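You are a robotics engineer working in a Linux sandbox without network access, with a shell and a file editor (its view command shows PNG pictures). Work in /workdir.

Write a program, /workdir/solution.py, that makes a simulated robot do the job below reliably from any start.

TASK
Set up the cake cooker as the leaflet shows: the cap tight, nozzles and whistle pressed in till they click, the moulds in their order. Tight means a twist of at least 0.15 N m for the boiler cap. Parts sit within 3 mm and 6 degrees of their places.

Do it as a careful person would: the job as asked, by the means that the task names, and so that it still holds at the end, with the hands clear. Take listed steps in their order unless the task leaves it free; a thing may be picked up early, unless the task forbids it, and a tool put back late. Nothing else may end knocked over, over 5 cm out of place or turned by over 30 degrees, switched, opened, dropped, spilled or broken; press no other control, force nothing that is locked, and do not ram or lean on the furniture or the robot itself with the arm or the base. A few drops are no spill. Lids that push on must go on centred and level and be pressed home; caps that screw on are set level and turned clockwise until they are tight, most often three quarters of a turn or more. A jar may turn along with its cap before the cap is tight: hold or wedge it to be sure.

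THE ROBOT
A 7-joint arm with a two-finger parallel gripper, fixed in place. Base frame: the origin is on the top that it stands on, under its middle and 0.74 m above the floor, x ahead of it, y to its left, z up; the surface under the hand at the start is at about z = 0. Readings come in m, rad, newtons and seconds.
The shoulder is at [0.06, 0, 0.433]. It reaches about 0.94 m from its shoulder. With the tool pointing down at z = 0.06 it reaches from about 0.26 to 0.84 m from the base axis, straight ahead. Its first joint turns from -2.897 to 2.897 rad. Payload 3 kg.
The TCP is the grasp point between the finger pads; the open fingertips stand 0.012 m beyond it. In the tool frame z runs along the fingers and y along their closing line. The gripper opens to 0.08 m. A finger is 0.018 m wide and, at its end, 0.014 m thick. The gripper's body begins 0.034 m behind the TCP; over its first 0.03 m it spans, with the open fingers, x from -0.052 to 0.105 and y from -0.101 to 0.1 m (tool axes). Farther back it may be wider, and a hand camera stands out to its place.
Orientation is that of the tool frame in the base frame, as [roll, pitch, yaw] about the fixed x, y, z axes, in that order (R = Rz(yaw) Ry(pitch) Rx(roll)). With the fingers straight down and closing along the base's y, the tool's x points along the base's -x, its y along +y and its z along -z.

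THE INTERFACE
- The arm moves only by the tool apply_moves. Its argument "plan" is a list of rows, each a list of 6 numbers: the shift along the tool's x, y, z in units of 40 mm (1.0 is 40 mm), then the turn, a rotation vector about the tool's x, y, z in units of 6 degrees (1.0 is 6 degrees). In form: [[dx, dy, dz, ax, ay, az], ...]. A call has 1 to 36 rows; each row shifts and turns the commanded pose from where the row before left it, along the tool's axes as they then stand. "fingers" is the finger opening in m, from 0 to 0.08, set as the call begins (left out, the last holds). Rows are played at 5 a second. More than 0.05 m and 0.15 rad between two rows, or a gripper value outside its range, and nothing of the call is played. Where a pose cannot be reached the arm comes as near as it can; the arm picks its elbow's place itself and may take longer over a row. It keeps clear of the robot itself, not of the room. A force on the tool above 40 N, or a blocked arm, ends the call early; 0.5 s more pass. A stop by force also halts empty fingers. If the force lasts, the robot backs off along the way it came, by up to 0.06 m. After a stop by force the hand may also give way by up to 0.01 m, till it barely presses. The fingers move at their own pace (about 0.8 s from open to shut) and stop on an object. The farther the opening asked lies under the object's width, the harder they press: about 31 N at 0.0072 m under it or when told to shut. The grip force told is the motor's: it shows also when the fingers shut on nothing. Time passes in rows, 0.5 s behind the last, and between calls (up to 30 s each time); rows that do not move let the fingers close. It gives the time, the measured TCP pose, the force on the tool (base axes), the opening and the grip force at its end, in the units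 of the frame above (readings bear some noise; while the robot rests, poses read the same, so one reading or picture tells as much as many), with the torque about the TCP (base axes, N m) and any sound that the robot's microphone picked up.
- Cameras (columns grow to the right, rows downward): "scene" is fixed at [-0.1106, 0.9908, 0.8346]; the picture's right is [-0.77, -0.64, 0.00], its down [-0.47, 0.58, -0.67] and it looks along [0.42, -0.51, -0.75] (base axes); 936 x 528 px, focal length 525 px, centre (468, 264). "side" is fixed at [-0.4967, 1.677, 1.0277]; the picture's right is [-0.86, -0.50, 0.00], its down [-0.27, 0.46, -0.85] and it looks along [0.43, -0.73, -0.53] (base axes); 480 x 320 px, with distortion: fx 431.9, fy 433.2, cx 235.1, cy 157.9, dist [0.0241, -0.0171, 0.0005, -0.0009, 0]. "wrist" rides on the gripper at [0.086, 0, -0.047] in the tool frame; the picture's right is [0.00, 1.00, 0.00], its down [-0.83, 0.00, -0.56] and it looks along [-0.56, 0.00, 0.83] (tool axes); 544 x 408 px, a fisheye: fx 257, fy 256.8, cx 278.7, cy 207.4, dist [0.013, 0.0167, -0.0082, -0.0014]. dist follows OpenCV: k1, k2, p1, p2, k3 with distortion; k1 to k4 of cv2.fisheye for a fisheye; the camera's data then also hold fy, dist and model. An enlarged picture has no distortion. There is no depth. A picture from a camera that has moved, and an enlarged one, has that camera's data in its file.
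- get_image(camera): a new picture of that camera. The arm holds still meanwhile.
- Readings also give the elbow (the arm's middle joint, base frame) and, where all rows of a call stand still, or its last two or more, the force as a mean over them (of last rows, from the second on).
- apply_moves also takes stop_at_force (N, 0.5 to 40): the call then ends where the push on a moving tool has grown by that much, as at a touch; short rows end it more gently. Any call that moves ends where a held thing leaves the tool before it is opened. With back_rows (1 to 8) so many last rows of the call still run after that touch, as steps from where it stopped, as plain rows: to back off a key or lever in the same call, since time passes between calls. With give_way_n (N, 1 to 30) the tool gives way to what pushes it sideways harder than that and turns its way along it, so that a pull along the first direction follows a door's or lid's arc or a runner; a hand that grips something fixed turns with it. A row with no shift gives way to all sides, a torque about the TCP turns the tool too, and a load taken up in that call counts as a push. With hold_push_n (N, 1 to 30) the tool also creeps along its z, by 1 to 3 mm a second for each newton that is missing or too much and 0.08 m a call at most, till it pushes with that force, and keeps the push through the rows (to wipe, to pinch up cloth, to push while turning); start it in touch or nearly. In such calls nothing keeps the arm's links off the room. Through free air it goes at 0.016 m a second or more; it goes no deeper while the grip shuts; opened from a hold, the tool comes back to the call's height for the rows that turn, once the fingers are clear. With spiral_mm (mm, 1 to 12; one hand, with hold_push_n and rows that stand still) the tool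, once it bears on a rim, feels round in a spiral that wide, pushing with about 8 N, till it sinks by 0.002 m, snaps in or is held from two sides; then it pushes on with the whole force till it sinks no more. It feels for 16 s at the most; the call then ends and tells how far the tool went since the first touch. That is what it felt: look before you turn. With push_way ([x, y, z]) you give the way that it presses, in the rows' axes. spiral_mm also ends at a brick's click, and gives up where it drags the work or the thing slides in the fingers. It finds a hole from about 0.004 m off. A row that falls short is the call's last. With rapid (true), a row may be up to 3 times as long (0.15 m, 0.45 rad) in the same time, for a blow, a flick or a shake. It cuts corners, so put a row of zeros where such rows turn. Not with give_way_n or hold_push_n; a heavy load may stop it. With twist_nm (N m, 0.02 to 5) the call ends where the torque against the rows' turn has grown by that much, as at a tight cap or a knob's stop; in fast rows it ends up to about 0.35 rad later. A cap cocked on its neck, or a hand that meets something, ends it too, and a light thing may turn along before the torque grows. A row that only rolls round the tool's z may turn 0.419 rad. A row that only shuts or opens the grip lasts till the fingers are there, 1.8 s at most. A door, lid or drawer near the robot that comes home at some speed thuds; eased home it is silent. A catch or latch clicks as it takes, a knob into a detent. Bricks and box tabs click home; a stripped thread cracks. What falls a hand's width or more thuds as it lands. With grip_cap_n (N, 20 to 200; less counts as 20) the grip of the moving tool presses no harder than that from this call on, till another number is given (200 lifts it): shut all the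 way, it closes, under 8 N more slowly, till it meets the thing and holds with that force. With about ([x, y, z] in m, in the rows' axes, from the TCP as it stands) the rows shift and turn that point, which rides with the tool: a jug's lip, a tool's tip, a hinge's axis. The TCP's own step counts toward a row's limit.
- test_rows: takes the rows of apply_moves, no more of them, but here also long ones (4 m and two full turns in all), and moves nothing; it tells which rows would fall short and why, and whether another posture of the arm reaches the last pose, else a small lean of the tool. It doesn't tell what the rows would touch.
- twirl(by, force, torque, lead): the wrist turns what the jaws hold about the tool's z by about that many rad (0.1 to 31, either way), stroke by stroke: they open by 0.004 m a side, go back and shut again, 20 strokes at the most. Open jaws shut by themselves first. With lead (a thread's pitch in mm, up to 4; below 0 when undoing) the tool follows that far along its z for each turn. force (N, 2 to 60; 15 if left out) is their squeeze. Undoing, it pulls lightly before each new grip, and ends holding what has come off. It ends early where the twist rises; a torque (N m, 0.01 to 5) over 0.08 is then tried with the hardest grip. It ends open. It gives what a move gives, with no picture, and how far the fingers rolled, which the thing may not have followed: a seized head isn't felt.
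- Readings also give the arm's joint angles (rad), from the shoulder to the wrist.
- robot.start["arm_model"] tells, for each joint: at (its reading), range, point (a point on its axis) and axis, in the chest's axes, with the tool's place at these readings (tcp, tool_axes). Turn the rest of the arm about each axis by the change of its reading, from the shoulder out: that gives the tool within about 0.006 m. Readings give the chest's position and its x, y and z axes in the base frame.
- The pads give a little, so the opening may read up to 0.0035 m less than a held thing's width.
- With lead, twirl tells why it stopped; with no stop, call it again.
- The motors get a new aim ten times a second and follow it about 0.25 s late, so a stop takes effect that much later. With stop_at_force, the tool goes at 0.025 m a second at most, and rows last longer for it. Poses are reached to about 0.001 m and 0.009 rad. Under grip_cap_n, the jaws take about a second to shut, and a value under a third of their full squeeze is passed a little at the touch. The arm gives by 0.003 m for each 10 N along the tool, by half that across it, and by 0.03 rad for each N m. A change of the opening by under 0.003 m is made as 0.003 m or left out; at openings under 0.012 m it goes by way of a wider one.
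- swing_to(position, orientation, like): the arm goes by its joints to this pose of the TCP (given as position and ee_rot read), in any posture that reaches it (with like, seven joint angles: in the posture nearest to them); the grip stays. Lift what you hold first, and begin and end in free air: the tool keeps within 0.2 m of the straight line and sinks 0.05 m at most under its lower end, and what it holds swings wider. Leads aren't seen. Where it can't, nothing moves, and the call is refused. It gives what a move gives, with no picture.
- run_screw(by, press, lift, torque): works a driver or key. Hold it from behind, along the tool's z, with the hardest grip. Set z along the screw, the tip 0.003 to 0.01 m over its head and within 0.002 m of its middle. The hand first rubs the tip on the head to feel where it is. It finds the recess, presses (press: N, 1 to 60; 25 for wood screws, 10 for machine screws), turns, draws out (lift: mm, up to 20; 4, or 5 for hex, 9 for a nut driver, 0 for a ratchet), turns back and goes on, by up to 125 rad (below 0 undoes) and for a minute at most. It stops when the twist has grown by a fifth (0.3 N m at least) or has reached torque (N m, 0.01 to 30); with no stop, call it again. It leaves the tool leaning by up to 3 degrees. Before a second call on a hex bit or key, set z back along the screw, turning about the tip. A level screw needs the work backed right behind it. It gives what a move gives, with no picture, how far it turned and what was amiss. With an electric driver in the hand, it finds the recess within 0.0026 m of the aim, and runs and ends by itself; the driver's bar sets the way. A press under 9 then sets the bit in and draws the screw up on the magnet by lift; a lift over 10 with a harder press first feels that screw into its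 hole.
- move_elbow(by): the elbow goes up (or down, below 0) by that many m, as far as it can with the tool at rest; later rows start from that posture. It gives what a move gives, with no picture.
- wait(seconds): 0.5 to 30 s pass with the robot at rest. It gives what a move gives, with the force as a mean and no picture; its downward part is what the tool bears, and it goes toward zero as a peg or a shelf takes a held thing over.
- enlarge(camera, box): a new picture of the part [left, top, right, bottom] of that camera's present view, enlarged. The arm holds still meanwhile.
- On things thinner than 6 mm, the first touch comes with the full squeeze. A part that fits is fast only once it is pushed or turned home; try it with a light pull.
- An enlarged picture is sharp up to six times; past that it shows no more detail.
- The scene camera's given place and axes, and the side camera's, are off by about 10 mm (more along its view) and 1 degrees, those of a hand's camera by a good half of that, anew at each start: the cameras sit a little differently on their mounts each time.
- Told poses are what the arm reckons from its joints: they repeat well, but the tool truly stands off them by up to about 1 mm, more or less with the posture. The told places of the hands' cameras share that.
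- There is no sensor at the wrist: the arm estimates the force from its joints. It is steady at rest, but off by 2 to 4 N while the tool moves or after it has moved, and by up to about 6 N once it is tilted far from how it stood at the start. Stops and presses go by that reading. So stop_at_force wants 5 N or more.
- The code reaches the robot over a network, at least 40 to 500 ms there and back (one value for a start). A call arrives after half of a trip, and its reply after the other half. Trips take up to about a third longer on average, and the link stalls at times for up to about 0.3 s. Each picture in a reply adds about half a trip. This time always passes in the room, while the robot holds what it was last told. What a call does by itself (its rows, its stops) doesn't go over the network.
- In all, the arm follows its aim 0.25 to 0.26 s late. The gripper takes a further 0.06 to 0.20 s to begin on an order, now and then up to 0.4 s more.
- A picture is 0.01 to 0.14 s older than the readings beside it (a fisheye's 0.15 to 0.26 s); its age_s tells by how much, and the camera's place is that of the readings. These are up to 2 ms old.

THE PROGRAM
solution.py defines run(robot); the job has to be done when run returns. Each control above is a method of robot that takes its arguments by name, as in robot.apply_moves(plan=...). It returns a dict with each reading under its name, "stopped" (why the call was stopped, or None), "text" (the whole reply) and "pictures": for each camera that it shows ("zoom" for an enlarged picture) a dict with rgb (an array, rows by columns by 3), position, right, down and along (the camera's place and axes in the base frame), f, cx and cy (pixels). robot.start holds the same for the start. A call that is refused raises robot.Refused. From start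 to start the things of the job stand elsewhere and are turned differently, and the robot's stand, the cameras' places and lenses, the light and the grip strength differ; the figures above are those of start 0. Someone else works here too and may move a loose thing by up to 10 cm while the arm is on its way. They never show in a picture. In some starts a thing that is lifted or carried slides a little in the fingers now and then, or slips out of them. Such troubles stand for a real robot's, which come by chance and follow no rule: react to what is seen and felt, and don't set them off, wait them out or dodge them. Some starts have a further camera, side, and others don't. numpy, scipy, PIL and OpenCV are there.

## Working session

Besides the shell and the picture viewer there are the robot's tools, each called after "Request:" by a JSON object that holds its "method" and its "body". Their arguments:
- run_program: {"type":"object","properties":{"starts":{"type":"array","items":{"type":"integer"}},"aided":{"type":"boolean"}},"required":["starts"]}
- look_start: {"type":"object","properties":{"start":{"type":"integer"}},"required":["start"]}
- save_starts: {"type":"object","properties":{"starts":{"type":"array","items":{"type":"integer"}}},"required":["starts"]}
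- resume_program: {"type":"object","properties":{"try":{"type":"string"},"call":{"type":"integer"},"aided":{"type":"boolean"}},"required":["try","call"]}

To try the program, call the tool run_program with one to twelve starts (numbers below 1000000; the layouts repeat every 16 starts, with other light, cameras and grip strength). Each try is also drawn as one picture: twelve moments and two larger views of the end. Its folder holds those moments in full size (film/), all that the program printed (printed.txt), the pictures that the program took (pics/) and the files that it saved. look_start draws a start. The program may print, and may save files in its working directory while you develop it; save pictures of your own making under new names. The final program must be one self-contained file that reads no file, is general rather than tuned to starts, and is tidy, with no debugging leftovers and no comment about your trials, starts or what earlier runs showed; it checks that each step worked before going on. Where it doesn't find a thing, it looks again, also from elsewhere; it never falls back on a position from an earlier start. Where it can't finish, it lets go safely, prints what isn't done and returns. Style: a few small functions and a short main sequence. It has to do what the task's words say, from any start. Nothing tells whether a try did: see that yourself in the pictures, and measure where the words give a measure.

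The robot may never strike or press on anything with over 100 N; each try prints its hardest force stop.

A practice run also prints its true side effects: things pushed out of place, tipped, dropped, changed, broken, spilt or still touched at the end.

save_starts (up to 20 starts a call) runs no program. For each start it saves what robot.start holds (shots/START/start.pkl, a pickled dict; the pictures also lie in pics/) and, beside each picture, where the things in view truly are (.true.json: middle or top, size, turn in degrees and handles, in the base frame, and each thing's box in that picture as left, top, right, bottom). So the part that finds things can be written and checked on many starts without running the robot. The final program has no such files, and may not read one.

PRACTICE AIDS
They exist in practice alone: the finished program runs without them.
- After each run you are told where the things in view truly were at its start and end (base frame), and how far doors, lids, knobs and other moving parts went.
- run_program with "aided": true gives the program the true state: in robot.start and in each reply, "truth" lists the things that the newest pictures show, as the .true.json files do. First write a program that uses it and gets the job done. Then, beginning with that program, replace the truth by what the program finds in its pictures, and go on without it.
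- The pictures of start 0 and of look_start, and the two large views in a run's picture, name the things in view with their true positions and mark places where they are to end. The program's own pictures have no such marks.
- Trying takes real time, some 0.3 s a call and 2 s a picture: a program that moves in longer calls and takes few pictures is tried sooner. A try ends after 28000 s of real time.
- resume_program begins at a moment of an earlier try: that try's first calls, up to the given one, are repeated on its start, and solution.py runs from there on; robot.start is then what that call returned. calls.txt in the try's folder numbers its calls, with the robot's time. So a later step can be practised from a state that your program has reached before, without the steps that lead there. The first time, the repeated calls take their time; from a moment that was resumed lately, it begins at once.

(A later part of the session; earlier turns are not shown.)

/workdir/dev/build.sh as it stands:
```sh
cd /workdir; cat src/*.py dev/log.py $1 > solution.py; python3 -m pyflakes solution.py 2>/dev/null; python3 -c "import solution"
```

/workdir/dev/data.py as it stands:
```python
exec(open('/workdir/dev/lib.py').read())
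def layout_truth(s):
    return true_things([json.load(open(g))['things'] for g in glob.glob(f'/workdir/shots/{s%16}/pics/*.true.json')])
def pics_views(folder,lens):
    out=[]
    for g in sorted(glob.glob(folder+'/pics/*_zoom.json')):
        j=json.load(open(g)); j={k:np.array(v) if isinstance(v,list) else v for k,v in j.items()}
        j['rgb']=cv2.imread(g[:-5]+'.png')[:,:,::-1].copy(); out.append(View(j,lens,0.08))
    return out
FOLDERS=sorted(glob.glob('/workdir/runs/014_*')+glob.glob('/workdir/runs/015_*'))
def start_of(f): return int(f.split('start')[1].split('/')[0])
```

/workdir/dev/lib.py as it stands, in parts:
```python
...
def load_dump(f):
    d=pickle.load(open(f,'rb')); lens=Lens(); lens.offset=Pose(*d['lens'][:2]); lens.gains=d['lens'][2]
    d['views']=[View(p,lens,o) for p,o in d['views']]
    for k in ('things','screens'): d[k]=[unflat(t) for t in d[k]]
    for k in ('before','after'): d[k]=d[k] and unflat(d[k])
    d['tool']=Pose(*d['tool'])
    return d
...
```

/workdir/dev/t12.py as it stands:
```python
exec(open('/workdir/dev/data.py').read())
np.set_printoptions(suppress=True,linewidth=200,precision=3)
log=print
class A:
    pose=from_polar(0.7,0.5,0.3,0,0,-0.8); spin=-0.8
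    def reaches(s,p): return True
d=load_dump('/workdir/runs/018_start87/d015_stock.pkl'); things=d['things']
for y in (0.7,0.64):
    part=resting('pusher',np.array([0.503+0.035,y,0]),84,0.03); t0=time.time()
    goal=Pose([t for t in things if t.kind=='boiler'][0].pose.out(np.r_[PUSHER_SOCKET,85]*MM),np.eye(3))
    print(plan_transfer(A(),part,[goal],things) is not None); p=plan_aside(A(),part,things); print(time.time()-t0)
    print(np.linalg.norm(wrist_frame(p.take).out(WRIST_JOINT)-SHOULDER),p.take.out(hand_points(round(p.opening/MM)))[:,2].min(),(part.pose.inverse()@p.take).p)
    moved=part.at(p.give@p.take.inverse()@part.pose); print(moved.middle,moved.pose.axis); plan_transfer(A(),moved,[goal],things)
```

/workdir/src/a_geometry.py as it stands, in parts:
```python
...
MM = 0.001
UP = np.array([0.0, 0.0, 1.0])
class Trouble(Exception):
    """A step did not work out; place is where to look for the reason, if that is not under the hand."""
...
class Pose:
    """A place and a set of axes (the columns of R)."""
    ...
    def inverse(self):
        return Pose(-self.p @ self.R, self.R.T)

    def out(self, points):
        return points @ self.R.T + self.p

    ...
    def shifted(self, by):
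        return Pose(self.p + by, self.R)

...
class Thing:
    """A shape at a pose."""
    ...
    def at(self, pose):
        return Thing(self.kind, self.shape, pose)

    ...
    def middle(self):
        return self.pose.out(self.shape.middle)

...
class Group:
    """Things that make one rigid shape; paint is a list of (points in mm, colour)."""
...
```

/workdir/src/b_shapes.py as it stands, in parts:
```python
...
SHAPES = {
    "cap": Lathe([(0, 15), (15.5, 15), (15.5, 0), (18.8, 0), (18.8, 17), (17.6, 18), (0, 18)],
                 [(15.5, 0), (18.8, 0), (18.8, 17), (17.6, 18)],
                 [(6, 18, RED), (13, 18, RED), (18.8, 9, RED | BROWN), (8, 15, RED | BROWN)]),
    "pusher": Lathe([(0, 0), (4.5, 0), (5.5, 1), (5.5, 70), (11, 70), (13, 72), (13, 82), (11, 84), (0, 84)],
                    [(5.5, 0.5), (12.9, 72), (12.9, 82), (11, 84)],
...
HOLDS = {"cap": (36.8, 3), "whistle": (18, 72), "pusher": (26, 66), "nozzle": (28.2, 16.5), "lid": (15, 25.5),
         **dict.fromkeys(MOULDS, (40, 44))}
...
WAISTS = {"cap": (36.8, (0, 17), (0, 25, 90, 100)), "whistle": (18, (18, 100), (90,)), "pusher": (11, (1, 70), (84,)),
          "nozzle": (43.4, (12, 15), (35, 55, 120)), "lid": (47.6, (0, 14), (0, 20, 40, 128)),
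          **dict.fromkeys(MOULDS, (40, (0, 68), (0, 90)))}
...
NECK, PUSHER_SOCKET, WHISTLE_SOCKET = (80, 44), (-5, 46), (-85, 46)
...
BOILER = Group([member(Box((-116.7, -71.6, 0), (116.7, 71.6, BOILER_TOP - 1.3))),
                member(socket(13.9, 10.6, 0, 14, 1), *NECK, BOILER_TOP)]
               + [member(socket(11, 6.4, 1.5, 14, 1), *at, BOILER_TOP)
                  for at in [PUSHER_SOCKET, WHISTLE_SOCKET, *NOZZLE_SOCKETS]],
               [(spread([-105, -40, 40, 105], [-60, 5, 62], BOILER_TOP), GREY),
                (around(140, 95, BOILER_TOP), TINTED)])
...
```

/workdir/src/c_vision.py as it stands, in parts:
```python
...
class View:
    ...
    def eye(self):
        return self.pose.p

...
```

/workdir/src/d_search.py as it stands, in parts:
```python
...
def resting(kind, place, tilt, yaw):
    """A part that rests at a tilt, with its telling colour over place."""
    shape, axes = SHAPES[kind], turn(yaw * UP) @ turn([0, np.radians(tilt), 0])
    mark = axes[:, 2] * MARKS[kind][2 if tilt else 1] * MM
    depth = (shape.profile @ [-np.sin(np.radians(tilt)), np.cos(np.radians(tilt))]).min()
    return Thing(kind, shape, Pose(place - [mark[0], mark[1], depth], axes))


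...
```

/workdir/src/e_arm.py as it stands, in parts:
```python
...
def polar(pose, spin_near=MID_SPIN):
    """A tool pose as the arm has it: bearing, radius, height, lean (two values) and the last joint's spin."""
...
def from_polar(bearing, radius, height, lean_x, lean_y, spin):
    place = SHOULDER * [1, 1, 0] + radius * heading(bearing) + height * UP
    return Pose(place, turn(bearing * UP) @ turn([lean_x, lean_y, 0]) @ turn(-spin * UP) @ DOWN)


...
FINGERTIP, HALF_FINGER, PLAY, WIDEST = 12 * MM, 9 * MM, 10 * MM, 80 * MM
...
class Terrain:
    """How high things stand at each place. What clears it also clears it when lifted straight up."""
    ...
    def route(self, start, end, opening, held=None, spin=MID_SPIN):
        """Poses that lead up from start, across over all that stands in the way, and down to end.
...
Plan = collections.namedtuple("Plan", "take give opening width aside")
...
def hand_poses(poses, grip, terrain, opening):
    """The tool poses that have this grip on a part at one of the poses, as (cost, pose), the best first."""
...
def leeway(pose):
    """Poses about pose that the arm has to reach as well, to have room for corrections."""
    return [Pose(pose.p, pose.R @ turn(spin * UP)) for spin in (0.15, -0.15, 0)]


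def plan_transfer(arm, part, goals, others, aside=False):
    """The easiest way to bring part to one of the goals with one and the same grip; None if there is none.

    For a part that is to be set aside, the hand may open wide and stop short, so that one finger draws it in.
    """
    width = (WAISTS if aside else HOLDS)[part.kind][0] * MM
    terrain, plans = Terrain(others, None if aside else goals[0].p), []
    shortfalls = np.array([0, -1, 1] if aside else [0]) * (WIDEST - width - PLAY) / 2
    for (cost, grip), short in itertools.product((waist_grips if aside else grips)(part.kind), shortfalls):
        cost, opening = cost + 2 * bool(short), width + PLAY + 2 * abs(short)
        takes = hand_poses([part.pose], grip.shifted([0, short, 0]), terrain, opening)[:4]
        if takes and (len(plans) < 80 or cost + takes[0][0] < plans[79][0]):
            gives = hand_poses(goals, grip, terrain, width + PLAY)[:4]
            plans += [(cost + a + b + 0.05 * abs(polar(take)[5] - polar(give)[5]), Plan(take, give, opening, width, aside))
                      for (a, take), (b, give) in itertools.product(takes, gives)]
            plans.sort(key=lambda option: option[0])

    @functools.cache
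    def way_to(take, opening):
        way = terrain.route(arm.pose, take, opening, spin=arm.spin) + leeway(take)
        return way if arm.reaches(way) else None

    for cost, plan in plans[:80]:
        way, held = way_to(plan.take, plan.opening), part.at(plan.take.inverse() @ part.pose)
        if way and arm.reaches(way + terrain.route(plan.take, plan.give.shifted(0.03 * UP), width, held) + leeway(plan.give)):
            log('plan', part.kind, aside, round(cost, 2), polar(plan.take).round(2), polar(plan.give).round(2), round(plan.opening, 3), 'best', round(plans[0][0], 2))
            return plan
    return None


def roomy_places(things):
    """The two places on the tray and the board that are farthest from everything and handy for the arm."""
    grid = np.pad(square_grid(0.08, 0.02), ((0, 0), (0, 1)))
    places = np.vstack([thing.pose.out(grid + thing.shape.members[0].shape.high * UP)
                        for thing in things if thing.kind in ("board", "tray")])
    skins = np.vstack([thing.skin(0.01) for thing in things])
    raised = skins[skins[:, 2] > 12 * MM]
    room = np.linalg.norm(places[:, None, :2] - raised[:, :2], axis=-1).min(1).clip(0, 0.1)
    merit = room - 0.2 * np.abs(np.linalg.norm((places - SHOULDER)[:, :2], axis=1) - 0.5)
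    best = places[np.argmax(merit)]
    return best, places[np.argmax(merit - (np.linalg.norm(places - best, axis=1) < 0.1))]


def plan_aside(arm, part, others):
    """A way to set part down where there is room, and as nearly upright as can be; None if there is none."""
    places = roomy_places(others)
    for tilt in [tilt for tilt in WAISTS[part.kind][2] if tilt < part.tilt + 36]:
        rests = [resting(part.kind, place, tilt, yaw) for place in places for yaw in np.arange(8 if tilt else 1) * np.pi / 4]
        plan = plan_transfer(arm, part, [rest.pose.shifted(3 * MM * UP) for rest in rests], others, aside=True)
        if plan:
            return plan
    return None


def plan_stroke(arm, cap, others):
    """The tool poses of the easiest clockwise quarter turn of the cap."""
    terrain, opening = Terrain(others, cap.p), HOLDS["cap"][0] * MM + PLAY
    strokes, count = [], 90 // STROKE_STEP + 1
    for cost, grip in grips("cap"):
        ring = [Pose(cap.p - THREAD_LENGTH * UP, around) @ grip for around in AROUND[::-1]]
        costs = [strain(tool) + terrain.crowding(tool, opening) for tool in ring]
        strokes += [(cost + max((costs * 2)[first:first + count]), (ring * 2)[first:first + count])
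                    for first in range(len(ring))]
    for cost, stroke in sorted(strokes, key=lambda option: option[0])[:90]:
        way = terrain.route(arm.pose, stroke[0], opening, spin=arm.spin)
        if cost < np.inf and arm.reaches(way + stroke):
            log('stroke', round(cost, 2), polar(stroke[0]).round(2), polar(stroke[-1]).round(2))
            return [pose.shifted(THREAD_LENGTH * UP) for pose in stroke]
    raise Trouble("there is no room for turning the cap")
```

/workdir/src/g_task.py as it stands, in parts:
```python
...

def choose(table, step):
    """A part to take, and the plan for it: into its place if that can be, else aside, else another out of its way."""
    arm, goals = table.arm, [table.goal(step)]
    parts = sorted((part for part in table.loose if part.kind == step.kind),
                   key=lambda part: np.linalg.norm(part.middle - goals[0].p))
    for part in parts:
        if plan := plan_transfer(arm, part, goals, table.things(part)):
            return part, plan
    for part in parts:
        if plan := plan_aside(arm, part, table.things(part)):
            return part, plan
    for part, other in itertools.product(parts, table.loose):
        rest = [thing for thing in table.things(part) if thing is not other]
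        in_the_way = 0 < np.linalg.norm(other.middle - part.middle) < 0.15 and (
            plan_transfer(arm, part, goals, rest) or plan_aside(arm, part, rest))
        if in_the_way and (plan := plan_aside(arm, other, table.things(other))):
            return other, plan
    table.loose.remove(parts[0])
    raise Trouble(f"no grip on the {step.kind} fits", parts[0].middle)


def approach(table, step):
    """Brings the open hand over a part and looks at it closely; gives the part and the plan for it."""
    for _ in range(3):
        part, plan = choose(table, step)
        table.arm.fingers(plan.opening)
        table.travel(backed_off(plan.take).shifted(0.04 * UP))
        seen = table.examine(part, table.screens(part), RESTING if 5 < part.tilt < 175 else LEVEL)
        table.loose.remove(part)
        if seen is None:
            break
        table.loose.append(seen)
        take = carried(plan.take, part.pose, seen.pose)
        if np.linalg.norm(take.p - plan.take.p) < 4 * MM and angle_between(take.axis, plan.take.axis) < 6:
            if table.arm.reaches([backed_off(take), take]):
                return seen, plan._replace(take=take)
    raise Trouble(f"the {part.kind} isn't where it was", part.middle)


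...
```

```bash
cd /workdir && ls runs/018_start87 runs/018_start89 | head -80; OMP_NUM_THREADS=1 python3 dev/t12.py
```

```text
runs/018_start87:
calls.txt
d001_stock.pkl
d002_stock.pkl
d003_examine.pkl
d004_examine.pkl
d005_boiler.pkl
d006_examine.pkl
d007_boiler.pkl
d008_examine.pkl
d009_examine.pkl
d010_examine.pkl
d011_boiler.pkl
d012_examine.pkl
d013_boiler.pkl
d014_examine.pkl
d015_stock.pkl
d016_stock.pkl
d017_stock.pkl
d018_stock.pkl
d019_stock.pkl
d020_stock.pkl
d021_stock.pkl
d022_stock.pkl
d023_stock.pkl
d024_stock.pkl
d025_stock.pkl
d026_stock.pkl
d027_stock.pkl
d028_stock.pkl
d029_stock.pkl
d030_stock.pkl
d031_stock.pkl
d032_stock.pkl
d033_stock.pkl
d034_stock.pkl
d035_stock.pkl
d036_stock.pkl
d037_stock.pkl
d038_stock.pkl
d039_stock.pkl
film
film.png
log.txt
pics
printed.txt
solution.py

runs/018_start89:
calls.txt
d001_stock.pkl
d002_stock.pkl
d003_stock.pkl
d004_stock.pkl
d005_stock.pkl
d006_stock.pkl
d007_stock.pkl
d008_examine.pkl
d009_examine.pkl
d010_boiler.pkl
d011_examine.pkl
d012_boiler.pkl
d013_examine.pkl
d014_examine.pkl
d015_examine.pkl
d016_boiler.pkl
d017_examine.pkl
d018_boiler.pkl
d019_examine.pkl
film
film.png
log.txt
pics
printed.txt
solution.py
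False
plan pusher True 7.19 [ 1.    0.8   0.02 -0.41 -0.28 -2.17] [ 1.13  0.63  0.03 -0.21  0.45 -0.44] 0.08 best 7.19
3.9311296939849854
0.7048962267244249 0.003061427838553102 [-0.009 -0.029  0.032]
[0.359 0.555 0.022] [-0.    -0.995  0.105]
False
plan pusher True 3.04 [ 0.97  0.77  0.02 -0.19 -0.14  0.94] [ 1.25  0.65  0.03 -0.22 -0.07  1.25] 0.021 best 3.04
7.5053911209106445
0.6959945084149634 0.002150633029521988 [-0.007  0.     0.035]
[0.274 0.62  0.022] [ 0.995 -0.     0.105]
plan pusher False 3.65 [ 1.18  0.67  0.03  0.39  0.16 -1.96] [0.89 0.4  0.16 0.88 0.56 1.01] 0.036 best 3.65
```

View /workdir/runs/018_start87/film.png

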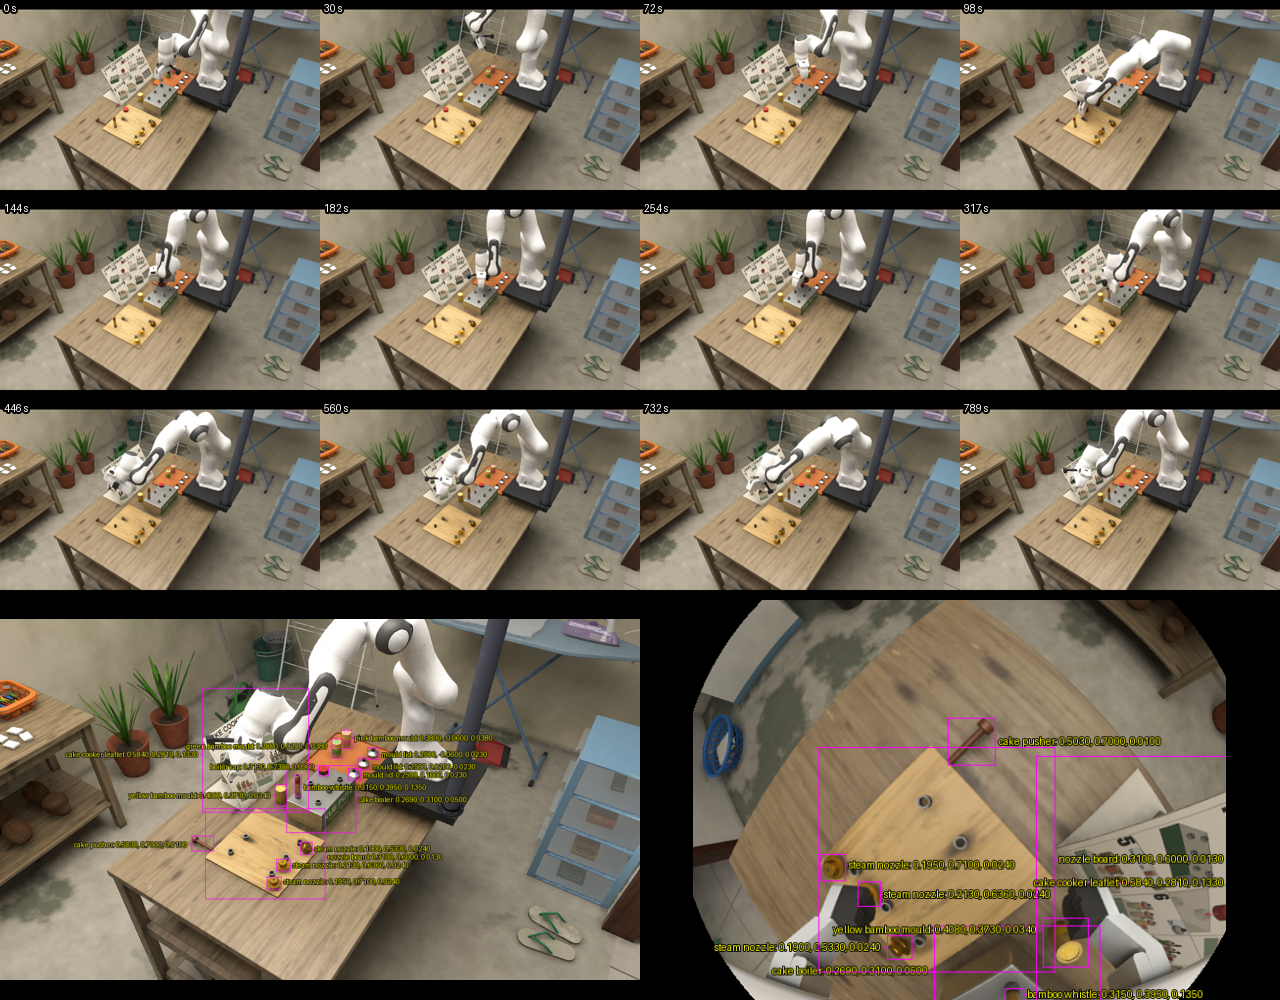

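```bash
cd /workdir && cat > dev/t13.py <<'EOF'
exec(open('/workdir/dev/data.py').read())
np.set_printoptions(suppress=True,linewidth=200,precision=3)
log=print
class A:
    pose=from_polar(0.7,0.5,0.3,0,0,-0.8); spin=-0.8
    def reaches(s,p): return True
for f in ('/workdir/runs/018_start87/d015_stock.pkl','/workdir/runs/018_start87/d001_stock.pkl'):
    d=load_dump(f); things=d['things']
    if 'd001' in f:
        things=[t if t.kind!='boiler' else Thing('boiler',Group(BOILER.members+[Thing('cap',SHAPES['cap'],Pose(np.r_[NECK,87]*MM,np.eye(3)))],BOILER.paint),t.pose) for t in things]
    things=[t for t in things if t.kind!='pusher']
    print([(t.kind,t.middle.round(2).tolist()) for t in things])
    goal=Pose([t for t in things if t.kind=='boiler'][0].pose.out(np.r_[PUSHER_SOCKET,85]*MM),np.eye(3))
    for place in roomy_places(things):
        for yaw in np.arange(8)*np.pi/4:
            t0=time.time()
            print(place,round(np.degrees(yaw)),end=' ')
            if not plan_transfer(A(),resting('pusher',place,84,yaw),[goal],things): print('none', round(time.time()-t0,1))
EOF
OMP_NUM_THREADS=1 python3 dev/t13.py; ls runs/00[2-5]*/pics | head -40
```

```text
[('boiler', [0.27, 0.31, 0.04]), ('leaflet', [0.56, 0.28, 0.13]), ('board', [0.31, 0.6, 0.0]), ('tray', [0.31, 0.02, 0.0]), ('green mould', [0.38, 0.02, 0.04]), ('lid', [0.25, -0.06, 0.02]), ('lid', [0.25, 0.02, 0.02]), ('lid', [0.25, 0.1, 0.02]), ('yellow mould', [0.41, 0.37, 0.03]), ('nozzle', [0.21, 0.64, 0.02]), ('pink mould', [0.38, -0.06, 0.04]), ('nozzle', [0.19, 0.71, 0.02]), ('nozzle', [0.19, 0.53, 0.02])]
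[0.329 0.52  0.009] 0 none 0.3
[0.329 0.52  0.009] 45 plan pusher False 5.08 [1.09 0.59 0.03 0.18 0.57 0.31] [ 0.88  0.4   0.17  0.78 -0.4  -1.1 ] 0.036 best 5.08
[0.329 0.52  0.009] 90 plan pusher False 4.83 [ 1.1   0.59  0.03 -0.35  0.68 -0.47] [ 0.89  0.4   0.17  0.62 -0.32 -1.09] 0.036 best 4.83
[0.329 0.52  0.009] 135 plan pusher False 4.33 [ 1.1   0.59  0.03 -0.73  0.24 -1.26] [ 0.88  0.4   0.17  0.67 -0.21 -1.27] 0.036 best 4.33
[0.329 0.52  0.009] 180 none 0.3
[0.329 0.52  0.009] 225 none 0.2
[0.329 0.52  0.009] 270 none 0.3
[0.329 0.52  0.009] 315 none 0.2
[0.309 0.62  0.009] 0 plan pusher False 4.65 [ 1.19  0.67  0.03  0.39  0.16 -1.96] [0.88 0.41 0.16 0.88 0.57 1.  ] 0.036 best 4.65
[0.309 0.62  0.009] 45 plan pusher False 6.44 [ 1.19  0.67  0.03  0.16  0.39 -2.74] [0.88 0.41 0.16 0.88 0.57 1.  ] 0.036 best 6.44
[0.309 0.62  0.009] 90 plan pusher False 7.28 [ 1.19  0.67  0.03 -0.16  0.39 -3.52] [0.88 0.41 0.16 0.88 0.57 1.  ] 0.036 best 7.28
[0.309 0.62  0.009] 135 plan pusher False 5.16 [ 1.19  0.67  0.03 -0.54  0.24 -1.16] [ 0.88  0.4   0.17  0.78 -0.4  -1.1 ] 0.036 best 5.16
[0.309 0.62  0.009] 180 plan pusher False 7.0 [ 1.19  0.67  0.03 -0.39 -0.15 -1.95] [ 0.88  0.41  0.16  0.97  0.41 -1.97] 0.036 best 7.0
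[0.309 0.62  0.009] 225 plan pusher False 6.73 [ 1.19  0.67  0.03 -0.16 -0.39  0.4 ] [0.88 0.41 0.16 0.88 0.57 1.  ] 0.036 best 6.73
[0.309 0.62  0.009] 270 plan pusher False 4.58 [ 1.19  0.67  0.03  0.16 -0.39 -0.38] [0.88 0.41 0.16 0.88 0.57 1.  ] 0.036 best 4.58
[0.309 0.62  0.009] 315 plan pusher False 4.62 [ 1.19  0.67  0.03  0.39 -0.16 -1.17] [0.88 0.41 0.16 0.88 0.57 1.  ] 0.036 best 4.62
[('boiler', [0.27, 0.31, 0.04]), ('leaflet', [0.56, 0.28, 0.13]), ('board', [0.31, 0.6, 0.0]), ('tray', [0.31, 0.02, 0.0])]
[0.329 0.52  0.009] 0 none 0.3
[0.329 0.52  0.009] 45 plan pusher False 5.08 [1.09 0.59 0.03 0.18 0.57 0.31] [ 0.88  0.4   0.17  0.78 -0.4  -1.1 ] 0.036 best 5.08
[0.329 0.52  0.009] 90 plan pusher False 4.87 [ 1.1   0.59  0.03 -0.35  0.68 -0.47] [ 0.88  0.41  0.17  0.68  0.15 -1.79] 0.036 best 4.87
[0.329 0.52  0.009] 135 plan pusher False 4.35 [ 1.1   0.59  0.03 -0.73  0.24 -1.26] [ 0.88  0.41  0.17  0.68  0.15 -1.79] 0.036 best 4.35
[0.329 0.52  0.009] 180 none 0.2
[0.329 0.52  0.009] 225 none 0.2
[0.329 0.52  0.009] 270 plan pusher False 9.08 [ 1.09  0.58  0.03  0.19 -0.37 -3.62] [ 0.88  0.41  0.16  0.77  0.71 -2.32] 0.036 best 9.08
[0.329 0.52  0.009] 315 none 0.2
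[0.388 0.099 0.004] 0 plan pusher False 5.38 [0.29 0.35 0.02 0.17 0.57 0.29] [ 0.88  0.4   0.17  0.78 -0.4  -1.1 ] 0.036 best 5.38
[0.388 0.099 0.004] 45 none 0.2
[0.388 0.099 0.004] 90 plan pusher False 7.02 [ 0.3   0.34  0.02 -0.4   0.12  1.87] [ 0.89  0.41  0.16 -0.22  1.02 -0.22] 0.036 best 7.02
[0.388 0.099 0.004] 135 plan pusher False 8.37 [ 0.3   0.34  0.02 -0.37 -0.2  -2.06] [ 0.88  0.41  0.16  0.96  0.41 -1.97] 0.036 best 8.37
[0.388 0.099 0.004] 180 none 0.2
[0.388 0.099 0.004] 225 plan pusher False 6.25 [ 0.29  0.34  0.02  0.2  -0.37 -0.49] [ 0.89  0.41  0.16 -0.4   0.97 -0.39] 0.036 best 6.25
[0.388 0.099 0.004] 270 plan pusher False 5.27 [ 0.28  0.34  0.02  0.74 -0.21  1.85] [ 0.9   0.4   0.17 -0.68 -0.15  1.36] 0.036 best 5.27
[0.388 0.099 0.004] 315 plan pusher False 4.82 [ 0.29  0.34  0.02  0.37  0.2  -2.07] [ 0.9   0.4   0.16 -1.02 -0.22 -1.78] 0.036 best 4.82
runs/002_start0/pics:
000_scene.json
000_scene.png
000_side.json
000_side.png
000_wrist.json
000_wrist.png
001_zoom.json
001_zoom.png
002_zoom.json
002_zoom.png
003_zoom.json
003_zoom.png
004_zoom.json
004_zoom.png
005_zoom.json
005_zoom.png
006_zoom.json
006_zoom.png
007_zoom.json
007_zoom.png
008_zoom.json
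008_zoom.png

runs/003_start0/pics:
000_scene.json
000_scene.png
000_side.json
000_side.png
000_wrist.json
000_wrist.png
002_wrist.json
002_wrist.png
003_zoom.json
003_zoom.png
004_zoom.json
004_zoom.png
005_zoom.json
005_zoom.png
006_zoom.json
```

```bash
cd /workdir && python3 - <<'EOF'
import re
p='src/e_arm.py'; s=open(p).read()
a=s.index('def plan_transfer(arm, part, goals, others, aside=False):'); b=s.index('def roomy_places')
s=s[:a]+'''def transfers(part, goals, terrain, aside=False):
    """The easiest ways to bring part to one of the goals with one and the same grip, as (cost, plan).

    For a part that is to be set aside, the hand may open wide and stop short, so that one finger draws it in.
    """
    width, plans = (WAISTS if aside else HOLDS)[part.kind][0] * MM, []
    shortfalls = np.array([0, -1, 1] if aside else [0]) * (WIDEST - width - PLAY) / 2
    for (cost, grip), short in itertools.product((waist_grips if aside else grips)(part.kind), shortfalls):
        cost, opening = cost + 2 * bool(short), width + PLAY + 2 * abs(short)
        takes = hand_poses([part.pose], grip.shifted([0, short, 0]), terrain, opening)[:4]
        if takes and (len(plans) < 80 or cost + takes[0][0] < plans[-1][0]):
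            for (a, take), (b, give) in itertools.product(takes, hand_poses(goals, grip, terrain, width + PLAY)[:4]):
                spin = abs(polar(take)[5] - polar(give)[5])
                plans.append((cost + a + b + 0.05 * spin, Plan(take, give, opening, width, aside)))
            plans = sorted(plans, key=lambda option: option[0])[:80]
    return plans


def plan_transfer(arm, part, goals, others, aside=False):
    """The easiest of the transfers that the arm reaches; None if there is none."""
    terrain = Terrain(others, None if aside else goals[0].p)

    @functools.cache
    def way_to(take, opening):
        way = terrain.route(arm.pose, take, opening, spin=arm.spin) + leeway(take)
        return way if arm.reaches(way) else None

    for cost, plan in transfers(part, goals, terrain, aside):
        way, held = way_to(plan.take, plan.opening), part.at(plan.take.inverse() @ part.pose)
        onward = terrain.route(plan.take, plan.give.shifted(0.03 * UP), plan.width, held) + leeway(plan.give)
        if way and arm.reaches(way + onward):
            log('plan', part.kind, aside, round(cost, 2), polar(plan.take).round(2), polar(plan.give).round(2), round(plan.opening, 3))
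            return plan
    return None


'''+s[b:]
a=s.index('def plan_aside'); b=s.index('def plan_stroke')
s=s[:a]+'''def plan_aside(arm, part, goal, others):
    """A way to set part down where there is room, as nearly upright as can be and handy for going on to goal."""
    places, terrain = roomy_places(others), Terrain(others, goal.p)

    def onward_cost(rest):
        return min((cost for cost, _ in transfers(rest, [goal], terrain)), default=np.inf)

    for tilt in [tilt for tilt in WAISTS[part.kind][2] if tilt < part.tilt + 36]:
        yaws = np.radians(np.arange(0, 360 if tilt else 1, 45))
        rests = sorted((resting(part.kind, place, tilt, yaw) for place in places for yaw in yaws), key=onward_cost)
        for choice in (rests[:4], rests[4:]):
            if plan := plan_transfer(arm, part, [rest.pose.shifted(3 * MM * UP) for rest in choice], others, True):
                return plan
    return None


'''+s[b:]
open(p,'w').write(s)
p='src/g_task.py'; s=open(p).read()
a=s.index('def choose'); b=s.index('def approach')
s=s[:a]+'''def choose(table, step):
    """A part to take, and the plan for it: into its place if that can be, else aside, else another out of its way."""
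    arm, goal = table.arm, table.goal(step)
    parts = sorted((part for part in table.loose if part.kind == step.kind),
                   key=lambda part: np.linalg.norm(part.middle - goal.p))
    for part in parts:
        if plan := plan_transfer(arm, part, [goal], table.things(part)):
            return part, plan
    for part in parts:
        if plan := plan_aside(arm, part, goal, table.things(part)):
            return part, plan
    for part, other in itertools.product(parts, table.loose):
        rest = [thing for thing in table.things(part) if thing is not other]
        in_the_way = 0 < np.linalg.norm(other.middle - part.middle) < 0.15 and (
            plan_transfer(arm, part, [goal], rest) or plan_aside(arm, part, goal, rest))
        if in_the_way and (plan := plan_aside(arm, other, goal, table.things(other))):
            return other, plan
    table.loose.remove(parts[0])
    raise Trouble(f"no grip on the {step.kind} fits", parts[0].middle)


'''+s[b:]
open(p,'w').write(s)
EOF
sed -i 's/plan_aside(A(),part,things)/plan_aside(A(),part,goal,things)/' dev/t12.py; OMP_NUM_THREADS=1 python3 dev/t12.py; ls start0/pics; ls dev/*.png
```

```text
False
plan pusher True 8.32 [ 1.    0.8   0.02 -0.41 -0.28 -2.17] [ 1.25  0.69  0.03 -0.44  0.22 -1.11] 0.08
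6.887677192687988
0.7048962267244249 0.003061427838553102 [-0.009 -0.029  0.032]
[0.305 0.665 0.022] [ 0.703 -0.703  0.105]
plan pusher False 3.62 [ 1.17  0.69  0.03  0.39 -0.16 -1.19] [0.89 0.4  0.16 0.88 0.56 1.01] 0.036
False
plan pusher True 3.04 [ 0.97  0.77  0.02 -0.19 -0.14 -2.2 ] [ 1.25  0.65  0.03 -0.22 -0.07 -1.89] 0.021
8.19564437866211
0.6959945084149632 0.0021506330295219915 [-0.007  0.     0.035]
[0.274 0.62  0.022] [ 0.995 -0.     0.105]
plan pusher False 3.65 [ 1.18  0.67  0.03  0.39  0.16 -1.96] [0.89 0.4  0.16 0.88 0.56 1.01] 0.036
000_scene.json
000_scene.png
000_side.json
000_side.png
000_wrist.json
000_wrist.png
dev/m.png
dev/m1.png
dev/m2.png
dev/sheet0.png
dev/sheet1.png
dev/sheet2.png
dev/sheet3.png
```

```bash
cd /workdir && sh dev/build.sh; df -h /workdir | tail -1; du -sh runs
```

```text
/dev/vda        252G  4.4G   77G   6% /
2.9G	runs
```

Request:
{"method": "run_program", "body": {"starts": [103,105,97,100,106,109], "aided": true}}

```text
start 103: the program ran to its end; ended at 830 s after 564 calls; force stops 0; side effects: none; picture: runs/019_start103/film.png
truly, at the start (base frame, m): cake boiler middle [0.27, 0.31, 0.05], turned -90.0 degrees; green bamboo mould middle [0.38, 0.02, 0.038], turned -90.0 degrees; mould lid middle [0.25, 0.1, 0.023], turned -90.0 degrees; pink bamboo mould middle [0.38, -0.06, 0.038], turned -90.0 degrees; mould lid middle [0.25, 0.02, 0.023], turned -90.0 degrees; yellow bamboo mould middle [0.408, 0.373, 0.034], turned -37.0 degrees; mould lid middle [0.25, -0.06, 0.023], turned -90.0 degrees; cake pusher middle [0.503, 0.7, 0.01], turned 83.0 degrees; steam nozzle middle [0.195, 0.71, 0.024], turned 77.0 degrees; steam nozzle middle [0.213, 0.636, 0.024], turned 161.0 degrees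; steam nozzle middle [0.19, 0.533, 0.024], turned -175.0 degrees; boiler cap middle [0.432, 0.521, 0.018], turned 113.0 degrees; bamboo whistle middle [0.395, 0.68, 0.059], turned -90.0 degrees; nozzle board middle [0.31, 0.6, 0.013], turned -90.0 degrees
truly, at the end (base frame, m): cake boiler middle [0.27, 0.31, 0.05], turned -90.0 degrees; green bamboo mould middle [0.238, 0.386, 0.136], turned -31.0 degrees; mould lid middle [0.238, 0.386, 0.177], turned 20.0 degrees; pink bamboo mould middle [0.237, 0.311, 0.136], turned 40.0 degrees; mould lid middle [0.237, 0.309, 0.177], turned -19.0 degrees; yellow bamboo mould middle [0.237, 0.235, 0.136], turned -27.0 degrees; mould lid middle [0.238, 0.235, 0.177], turned 0.0 degrees; cake pusher middle [0.316, 0.315, 0.127], turned -63.0 degrees; steam nozzle middle [0.238, 0.235, 0.102], turned -42.0 degrees; steam nozzle middle [0.238, 0.31, 0.102], turned 130.0 degrees; steam nozzle middle [0.238, 0.385, 0.102], turned -37.0 degrees; boiler cap middle [0.314, 0.23, 0.096], turned 164.0 degrees; bamboo whistle middle [0.316, 0.395, 0.135], turned -99.0 degrees; cake cooker leaflet middle [0.584, 0.281, 0.133], turned -91.0 degrees; nozzle board middle [0.31, 0.6, 0.013], turned -90.0 degrees; mould tray middle [0.31, 0.02, 0.007], turned -90.0 degrees
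TROUBLE the pusher had to be set aside first [0.277 0.653 0.085] t 408.2
The cake cooker is set up.

start 105: the program ran to its end; ended at 1311 s after 846 calls; force stops 0; side effects: none; picture: runs/019_start105/film.png
truly, at the start (base frame, m): cake boiler middle [0.276, 0.335, 0.05], turned 10.0 degrees; green bamboo mould middle [0.38, 0.02, 0.038], turned -90.0 degrees; mould lid middle [0.25, 0.1, 0.023], turned -90.0 degrees; pink bamboo mould middle [0.38, -0.06, 0.038], turned -90.0 degrees; mould lid middle [0.25, 0.02, 0.023], turned -90.0 degrees; yellow bamboo mould middle [0.365, 0.186, 0.034], turned -20.0 degrees; mould lid middle [0.25, -0.06, 0.023], turned -90.0 degrees; cake pusher middle [0.502, 0.64, 0.01], turned -98.0 degrees; steam nozzle middle [0.246, 0.736, 0.024], turned 136.0 degrees; steam nozzle middle [0.233, 0.569, 0.024], turned -170.0 degrees; steam nozzle middle [0.156, 0.75, 0.015], turned 179.0 degrees; boiler cap middle [0.418, 0.505, 0.018], turned 6.0 degrees; bamboo whistle middle [0.395, 0.68, 0.059], turned -90.0 degrees; cake cooker leaflet middle [0.57, 0.31, 0.133], turned -90.0 degrees; mould tray middle [0.31, 0.02, 0.007], turned -90.0 degrees
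truly, at the end (base frame, m): cake boiler middle [0.276, 0.334, 0.05], turned 10.0 degrees; green bamboo mould middle [0.208, 0.29, 0.136], turned -49.0 degrees; mould lid middle [0.208, 0.289, 0.177], turned -41.0 degrees; pink bamboo mould middle [0.281, 0.304, 0.136], turned -30.0 degrees; mould lid middle [0.282, 0.304, 0.177], turned -34.0 degrees; yellow bamboo mould middle [0.355, 0.317, 0.136], turned -7.0 degrees; mould lid middle [0.355, 0.316, 0.177], turned -10.0 degrees; cake pusher middle [0.264, 0.378, 0.127], turned 127.0 degrees; steam nozzle middle [0.356, 0.316, 0.102], turned -162.0 degrees; steam nozzle middle [0.208, 0.289, 0.102], turned 179.0 degrees; steam nozzle middle [0.282, 0.303, 0.102], turned -171.0 degrees; boiler cap middle [0.347, 0.392, 0.096], turned 45.0 degrees; bamboo whistle middle [0.184, 0.364, 0.135], turned -79.0 degrees; cake cooker leaflet middle [0.572, 0.31, 0.133], turned -91.0 degrees; nozzle board middle [0.323, 0.612, 0.013], turned -88.0 degrees
TROUBLE the pusher had to be set aside first [0.283 0.64  0.086] t 401.0
TROUBLE stopped in row 7: the held thing left the tool; the commanded pose is now the measured one [0.288 0.602 0.135] t 517.5
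TROUBLE the nozzle had to be set aside first [0.336 0.52  0.089] t 639.4
TROUBLE stopped in row 1: the held thing left the tool; the commanded pose is now the measured one [0.33  0.523 0.064] t 697.5
TROUBLE the nozzle had to be set aside first [0.335 0.52  0.088] t 776.6
TROUBLE the nozzle had to be set aside first [0.343 0.527 0.088] t 853.5
TROUBLE the nozzle had to be set aside first [0.343 0.526 0.088] t 931.5
TROUBLE the nozzle had to be set aside first [0.326 0.647 0.088] t 1000.8
TROUBLE stopped in row 4: the held thing left the tool; the commanded pose is now the measured one [0.313 0.65  0.067] t 1035.0
The cake cooker is set up.

start 97: the program ran to its end; ended at 540 s after 435 calls; force stops 0; side effects: none; picture: runs/019_start97/film.png
truly, at the start (base frame, m): cake boiler middle [0.279, 0.323, 0.05], turned -89.0 degrees; green bamboo mould middle [0.38, 0.02, 0.038], turned -90.0 degrees; mould lid middle [0.25, 0.1, 0.023], turned -90.0 degrees; pink bamboo mould middle [0.38, -0.06, 0.038], turned -90.0 degrees; mould lid middle [0.25, 0.02, 0.023], turned -90.0 degrees; yellow bamboo mould middle [0.347, 0.125, 0.038], turned 171.0 degrees; mould lid middle [0.25, -0.06, 0.023], turned -90.0 degrees; cake pusher middle [0.296, 0.671, 0.051], turned 124.0 degrees; steam nozzle middle [0.194, 0.62, 0.024], turned -167.0 degrees; steam nozzle middle [0.134, 0.711, 0.015], turned 85.0 degrees; steam nozzle middle [0.178, 0.517, 0.024], turned -158.0 degrees; boiler cap middle [0.317, 0.5, 0.018], turned 37.0 degrees; bamboo whistle middle [0.395, 0.68, 0.059], turned -90.0 degrees; cake cooker leaflet middle [0.581, 0.314, 0.133], turned -89.0 degrees; mould tray middle [0.31, 0.02, 0.007], turned -90.0 degrees
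truly, at the end (base frame, m): cake boiler middle [0.279, 0.323, 0.05], turned -89.0 degrees; green bamboo mould middle [0.38, 0.02, 0.038], turned -90.0 degrees; mould lid middle [0.25, 0.1, 0.023], turned -90.0 degrees; pink bamboo mould middle [0.38, -0.06, 0.038], turned -90.0 degrees; mould lid middle [0.25, 0.02, 0.023], turned -90.0 degrees; yellow bamboo mould middle [0.347, 0.125, 0.038], turned 171.0 degrees; mould lid middle [0.25, -0.06, 0.023], turned -90.0 degrees; cake pusher middle [0.324, 0.328, 0.127], turned 95.0 degrees; steam nozzle middle [0.247, 0.323, 0.102], turned 48.0 degrees; steam nozzle middle [0.248, 0.248, 0.102], turned -65.0 degrees; steam nozzle middle [0.246, 0.398, 0.102], turned -167.0 degrees; boiler cap middle [0.324, 0.244, 0.096], turned -4.0 degrees; bamboo whistle middle [0.323, 0.409, 0.135], turned -100.0 degrees; mould tray middle [0.31, 0.02, 0.007], turned -90.0 degrees; cake cooker leaflet middle [0.581, 0.314, 0.133], turned -89.0 degrees
TROUBLE out of reach, approached as far as the arm can [0.373 0.214 0.18 ] t 448.7
TROUBLE out of reach, approached as far as the arm can [0.379 0.02  0.219] t 461.7
TROUBLE out of reach, approached as far as the arm can [0.378 0.021 0.222] t 464.6
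TROUBLE out of reach, approached as far as the arm can [0.378 0.021 0.225] t 467.5
TROUBLE out of reach, approached as far as the arm can [0.377 0.021 0.228] t 470.4
TROUBLE out of reach, approached as far as the arm can [0.376 0.021 0.231] t 473.3
TROUBLE out of reach, approached as far as the arm can [0.376 0.022 0.234] t 476.2
TROUBLE out of reach, approached as far as the arm can [0.375 0.022 0.237] t 479.1
TROUBLE out of reach, approached as far as the arm can [0.374 0.022 0.24 ] t 482.0
TROUBLE out of reach, approached as far as the arm can [0.374 0.022 0.243] t 485.1
TROUBLE out of reach, approached as far as the arm can [0.372 0.023 0.245] t 488.1
TROUBLE out of reach, approached as far as the arm can [0.372 0.023 0.248] t 491.0
TROUBLE out of reach, approached as far as the arm can [0.371 0.023 0.249] t 493.9
TROUBLE out of reach, approached as far as the arm can [0.371 0.023 0.252] t 496.8
TROUBLE out of reach, approached as far as the arm can [0.37  0.024 0.254] t 500.4
TROUBLE out of reach, approached as far as the arm can [0.37  0.024 0.256] t 504.0
TROUBLE out of reach, approached as far as the arm can [0.37  0.024 0.258] t 507.4
TROUBLE out of reach, approached as far as the arm can [0.37  0.024 0.26 ] t 511.0
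TROUBLE out of reach, approached as far as the arm can [0.369 0.025 0.261] t 514.6
TROUBLE out of reach, approached as far as the arm can [0.369 0.025 0.263] t 518.1
TROUBLE out of reach, approached as far as the arm can [0.368 0.025 0.265] t 521.6
TROUBLE out of reach, approached as far as the arm can [0.368 0.025 0.267] t 525.2
TROUBLE out of reach, approached as far as the arm can [0.368 0.025 0.268] t 528.8
TROUBLE out of reach, approached as far as the arm can [0.367 0.026 0.27 ] t 532.3
TROUBLE out of reach, approached as far as the arm can [0.368 0.026 0.272] t 535.8
TROUBLE out of reach, approached as far as the arm can [0.367 0.026 0.273] t 539.3
Gave up: out of reach, approached as far as the arm can. Not done: green mould, pink mould, yellow mould, lid, lid, lid

start 100: the program ran to its end; ended at 752 s after 524 calls; force stops 0; side effects: none; picture: runs/019_start100/film.png
truly, at the start (base frame, m): cake boiler middle [0.279, 0.298, 0.05], turned -90.0 degrees; green bamboo mould middle [0.38, 0.02, 0.038], turned -90.0 degrees; mould lid middle [0.25, 0.1, 0.023], turned -90.0 degrees; pink bamboo mould middle [0.38, -0.06, 0.038], turned -90.0 degrees; mould lid middle [0.25, 0.02, 0.023], turned -90.0 degrees; yellow bamboo mould middle [0.388, 0.109, 0.038], turned -95.0 degrees; mould lid middle [0.25, -0.06, 0.023], turned -90.0 degrees; cake pusher middle [0.413, 0.694, 0.051], turned 21.0 degrees; steam nozzle middle [0.234, 0.704, 0.024], turned -57.0 degrees; steam nozzle middle [0.171, 0.508, 0.024], turned -22.0 degrees; steam nozzle middle [0.117, 0.641, 0.015], turned -72.0 degrees; boiler cap middle [0.289, 0.48, 0.018], turned -127.0 degrees; bamboo whistle middle [0.372, 0.687, 0.059], turned -89.0 degrees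; cake cooker leaflet middle [0.579, 0.288, 0.133], turned -89.0 degrees; mould tray middle [0.31, 0.02, 0.007], turned -90.0 degrees
truly, at the end (base frame, m): cake boiler middle [0.279, 0.298, 0.05], turned -90.0 degrees; green bamboo mould middle [0.247, 0.374, 0.136], turned -38.0 degrees; mould lid middle [0.247, 0.373, 0.177], turned 21.0 degrees; pink bamboo mould middle [0.247, 0.298, 0.136], turned -7.0 degrees; mould lid middle [0.248, 0.298, 0.177], turned -30.0 degrees; yellow bamboo mould middle [0.247, 0.224, 0.136], turned -32.0 degrees; mould lid middle [0.247, 0.223, 0.177], turned -9.0 degrees; cake pusher middle [0.324, 0.302, 0.127], turned -2.0 degrees; steam nozzle middle [0.247, 0.223, 0.102], turned 100.0 degrees; steam nozzle middle [0.247, 0.373, 0.102], turned 106.0 degrees; steam nozzle middle [0.247, 0.298, 0.102], turned -172.0 degrees; boiler cap middle [0.323, 0.218, 0.096], turned 168.0 degrees; bamboo whistle middle [0.325, 0.383, 0.135], turned -179.0 degrees; cake cooker leaflet middle [0.579, 0.288, 0.133], turned -89.0 degrees; mould tray middle [0.31, 0.02, 0.007], turned -90.0 degrees; nozzle board middle [0.288, 0.606, 0.013], turned -89.0 degrees
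The cake cooker is set up.

start 106: the program ran to its end; ended at 694 s after 499 calls; force stops 0; side effects: none; picture: runs/019_start106/film.png
truly, at the start (base frame, m): cake boiler middle [0.317, 0.211, 0.05], turned -90.0 degrees; green bamboo mould middle [0.38, -0.08, 0.038], turned -90.0 degrees; mould lid middle [0.25, 0.0, 0.023], turned -90.0 degrees; pink bamboo mould middle [0.38, -0.16, 0.038], turned -90.0 degrees; mould lid middle [0.25, -0.08, 0.023], turned -90.0 degrees; yellow bamboo mould middle [0.353, 0.013, 0.038], turned 5.0 degrees; mould lid middle [0.25, -0.16, 0.023], turned -90.0 degrees; cake pusher middle [0.436, 0.565, 0.051], turned -68.0 degrees; steam nozzle middle [0.133, 0.54, 0.015], turned -60.0 degrees; steam nozzle middle [0.248, 0.384, 0.024], turned 177.0 degrees; steam nozzle middle [0.179, 0.383, 0.024], turned 64.0 degrees; boiler cap middle [0.411, 0.374, 0.018], turned 149.0 degrees; bamboo whistle middle [0.395, 0.58, 0.059], turned -90.0 degrees; nozzle board middle [0.31, 0.5, 0.013], turned -90.0 degrees; cake cooker leaflet middle [0.584, 0.217, 0.133], turned -91.0 degrees
truly, at the end (base frame, m): cake boiler middle [0.317, 0.211, 0.05], turned -90.0 degrees; green bamboo mould middle [0.285, 0.285, 0.136], turned -62.0 degrees; mould lid middle [0.285, 0.285, 0.177], turned -1.0 degrees; pink bamboo mould middle [0.286, 0.21, 0.136], turned -19.0 degrees; mould lid middle [0.285, 0.211, 0.177], turned -10.0 degrees; yellow bamboo mould middle [0.286, 0.136, 0.136], turned 96.0 degrees; mould lid middle [0.285, 0.136, 0.177], turned -19.0 degrees; cake pusher middle [0.362, 0.215, 0.127], turned -88.0 degrees; steam nozzle middle [0.285, 0.136, 0.102], turned 141.0 degrees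; steam nozzle middle [0.285, 0.286, 0.102], turned 166.0 degrees; steam nozzle middle [0.285, 0.211, 0.102], turned 25.0 degrees; boiler cap middle [0.361, 0.131, 0.096], turned 130.0 degrees; bamboo whistle middle [0.363, 0.296, 0.135], turned -38.0 degrees; cake cooker leaflet middle [0.584, 0.217, 0.133], turned -91.0 degrees; nozzle board middle [0.31, 0.5, 0.013], turned -90.0 degrees; mould tray middle [0.31, -0.08, 0.007], turned -90.0 degrees
The cake cooker is set up.

start 109: the program ran to its end; ended at 761 s after 489 calls; force stops 0; side effects: none; picture: runs/019_start109/film.png
truly, at the start (base frame, m): cake boiler middle [0.27, 0.31, 0.05], turned -90.0 degrees; green bamboo mould middle [0.38, 0.02, 0.038], turned -90.0 degrees; mould lid middle [0.25, 0.1, 0.023], turned -90.0 degrees; pink bamboo mould middle [0.38, -0.06, 0.038], turned -90.0 degrees; mould lid middle [0.25, 0.02, 0.023], turned -90.0 degrees; yellow bamboo mould middle [0.373, 0.111, 0.038], turned -70.0 degrees; mould lid middle [0.25, -0.06, 0.023], turned -90.0 degrees; cake pusher middle [0.304, 0.674, 0.051], turned -36.0 degrees; steam nozzle middle [0.229, 0.716, 0.024], turned 19.0 degrees; steam nozzle middle [0.174, 0.626, 0.024], turned -110.0 degrees; steam nozzle middle [0.172, 0.517, 0.024], turned 27.0 degrees; boiler cap middle [0.392, 0.379, 0.009], turned -104.0 degrees; bamboo whistle middle [0.379, 0.672, 0.059], turned -95.0 degrees; nozzle board middle [0.287, 0.6, 0.013], turned -95.0 degrees; cake cooker leaflet middle [0.573, 0.39, 0.133], turned -88.0 degrees
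truly, at the end (base frame, m): cake boiler middle [0.271, 0.309, 0.05], turned -90.0 degrees; green bamboo mould middle [0.24, 0.384, 0.136], turned -29.0 degrees; mould lid middle [0.239, 0.384, 0.177], turned 20.0 degrees; pink bamboo mould middle [0.239, 0.308, 0.136], turned 12.0 degrees; mould lid middle [0.239, 0.308, 0.177], turned -30.0 degrees; yellow bamboo mould middle [0.239, 0.235, 0.136], turned 0.0 degrees; mould lid middle [0.238, 0.233, 0.177], turned 0.0 degrees; cake pusher middle [0.317, 0.314, 0.127], turned -52.0 degrees; steam nozzle middle [0.238, 0.234, 0.102], turned -130.0 degrees; steam nozzle middle [0.239, 0.309, 0.102], turned 172.0 degrees; steam nozzle middle [0.239, 0.384, 0.102], turned 152.0 degrees; boiler cap middle [0.314, 0.229, 0.096], turned -134.0 degrees; bamboo whistle middle [0.317, 0.394, 0.135], turned -105.0 degrees; cake cooker leaflet middle [0.573, 0.39, 0.133], turned -88.0 degrees; nozzle board middle [0.287, 0.6, 0.013], turned -95.0 degrees; mould tray middle [0.31, 0.02, 0.007], turned -90.0 degrees
The cake cooker is set up.
```

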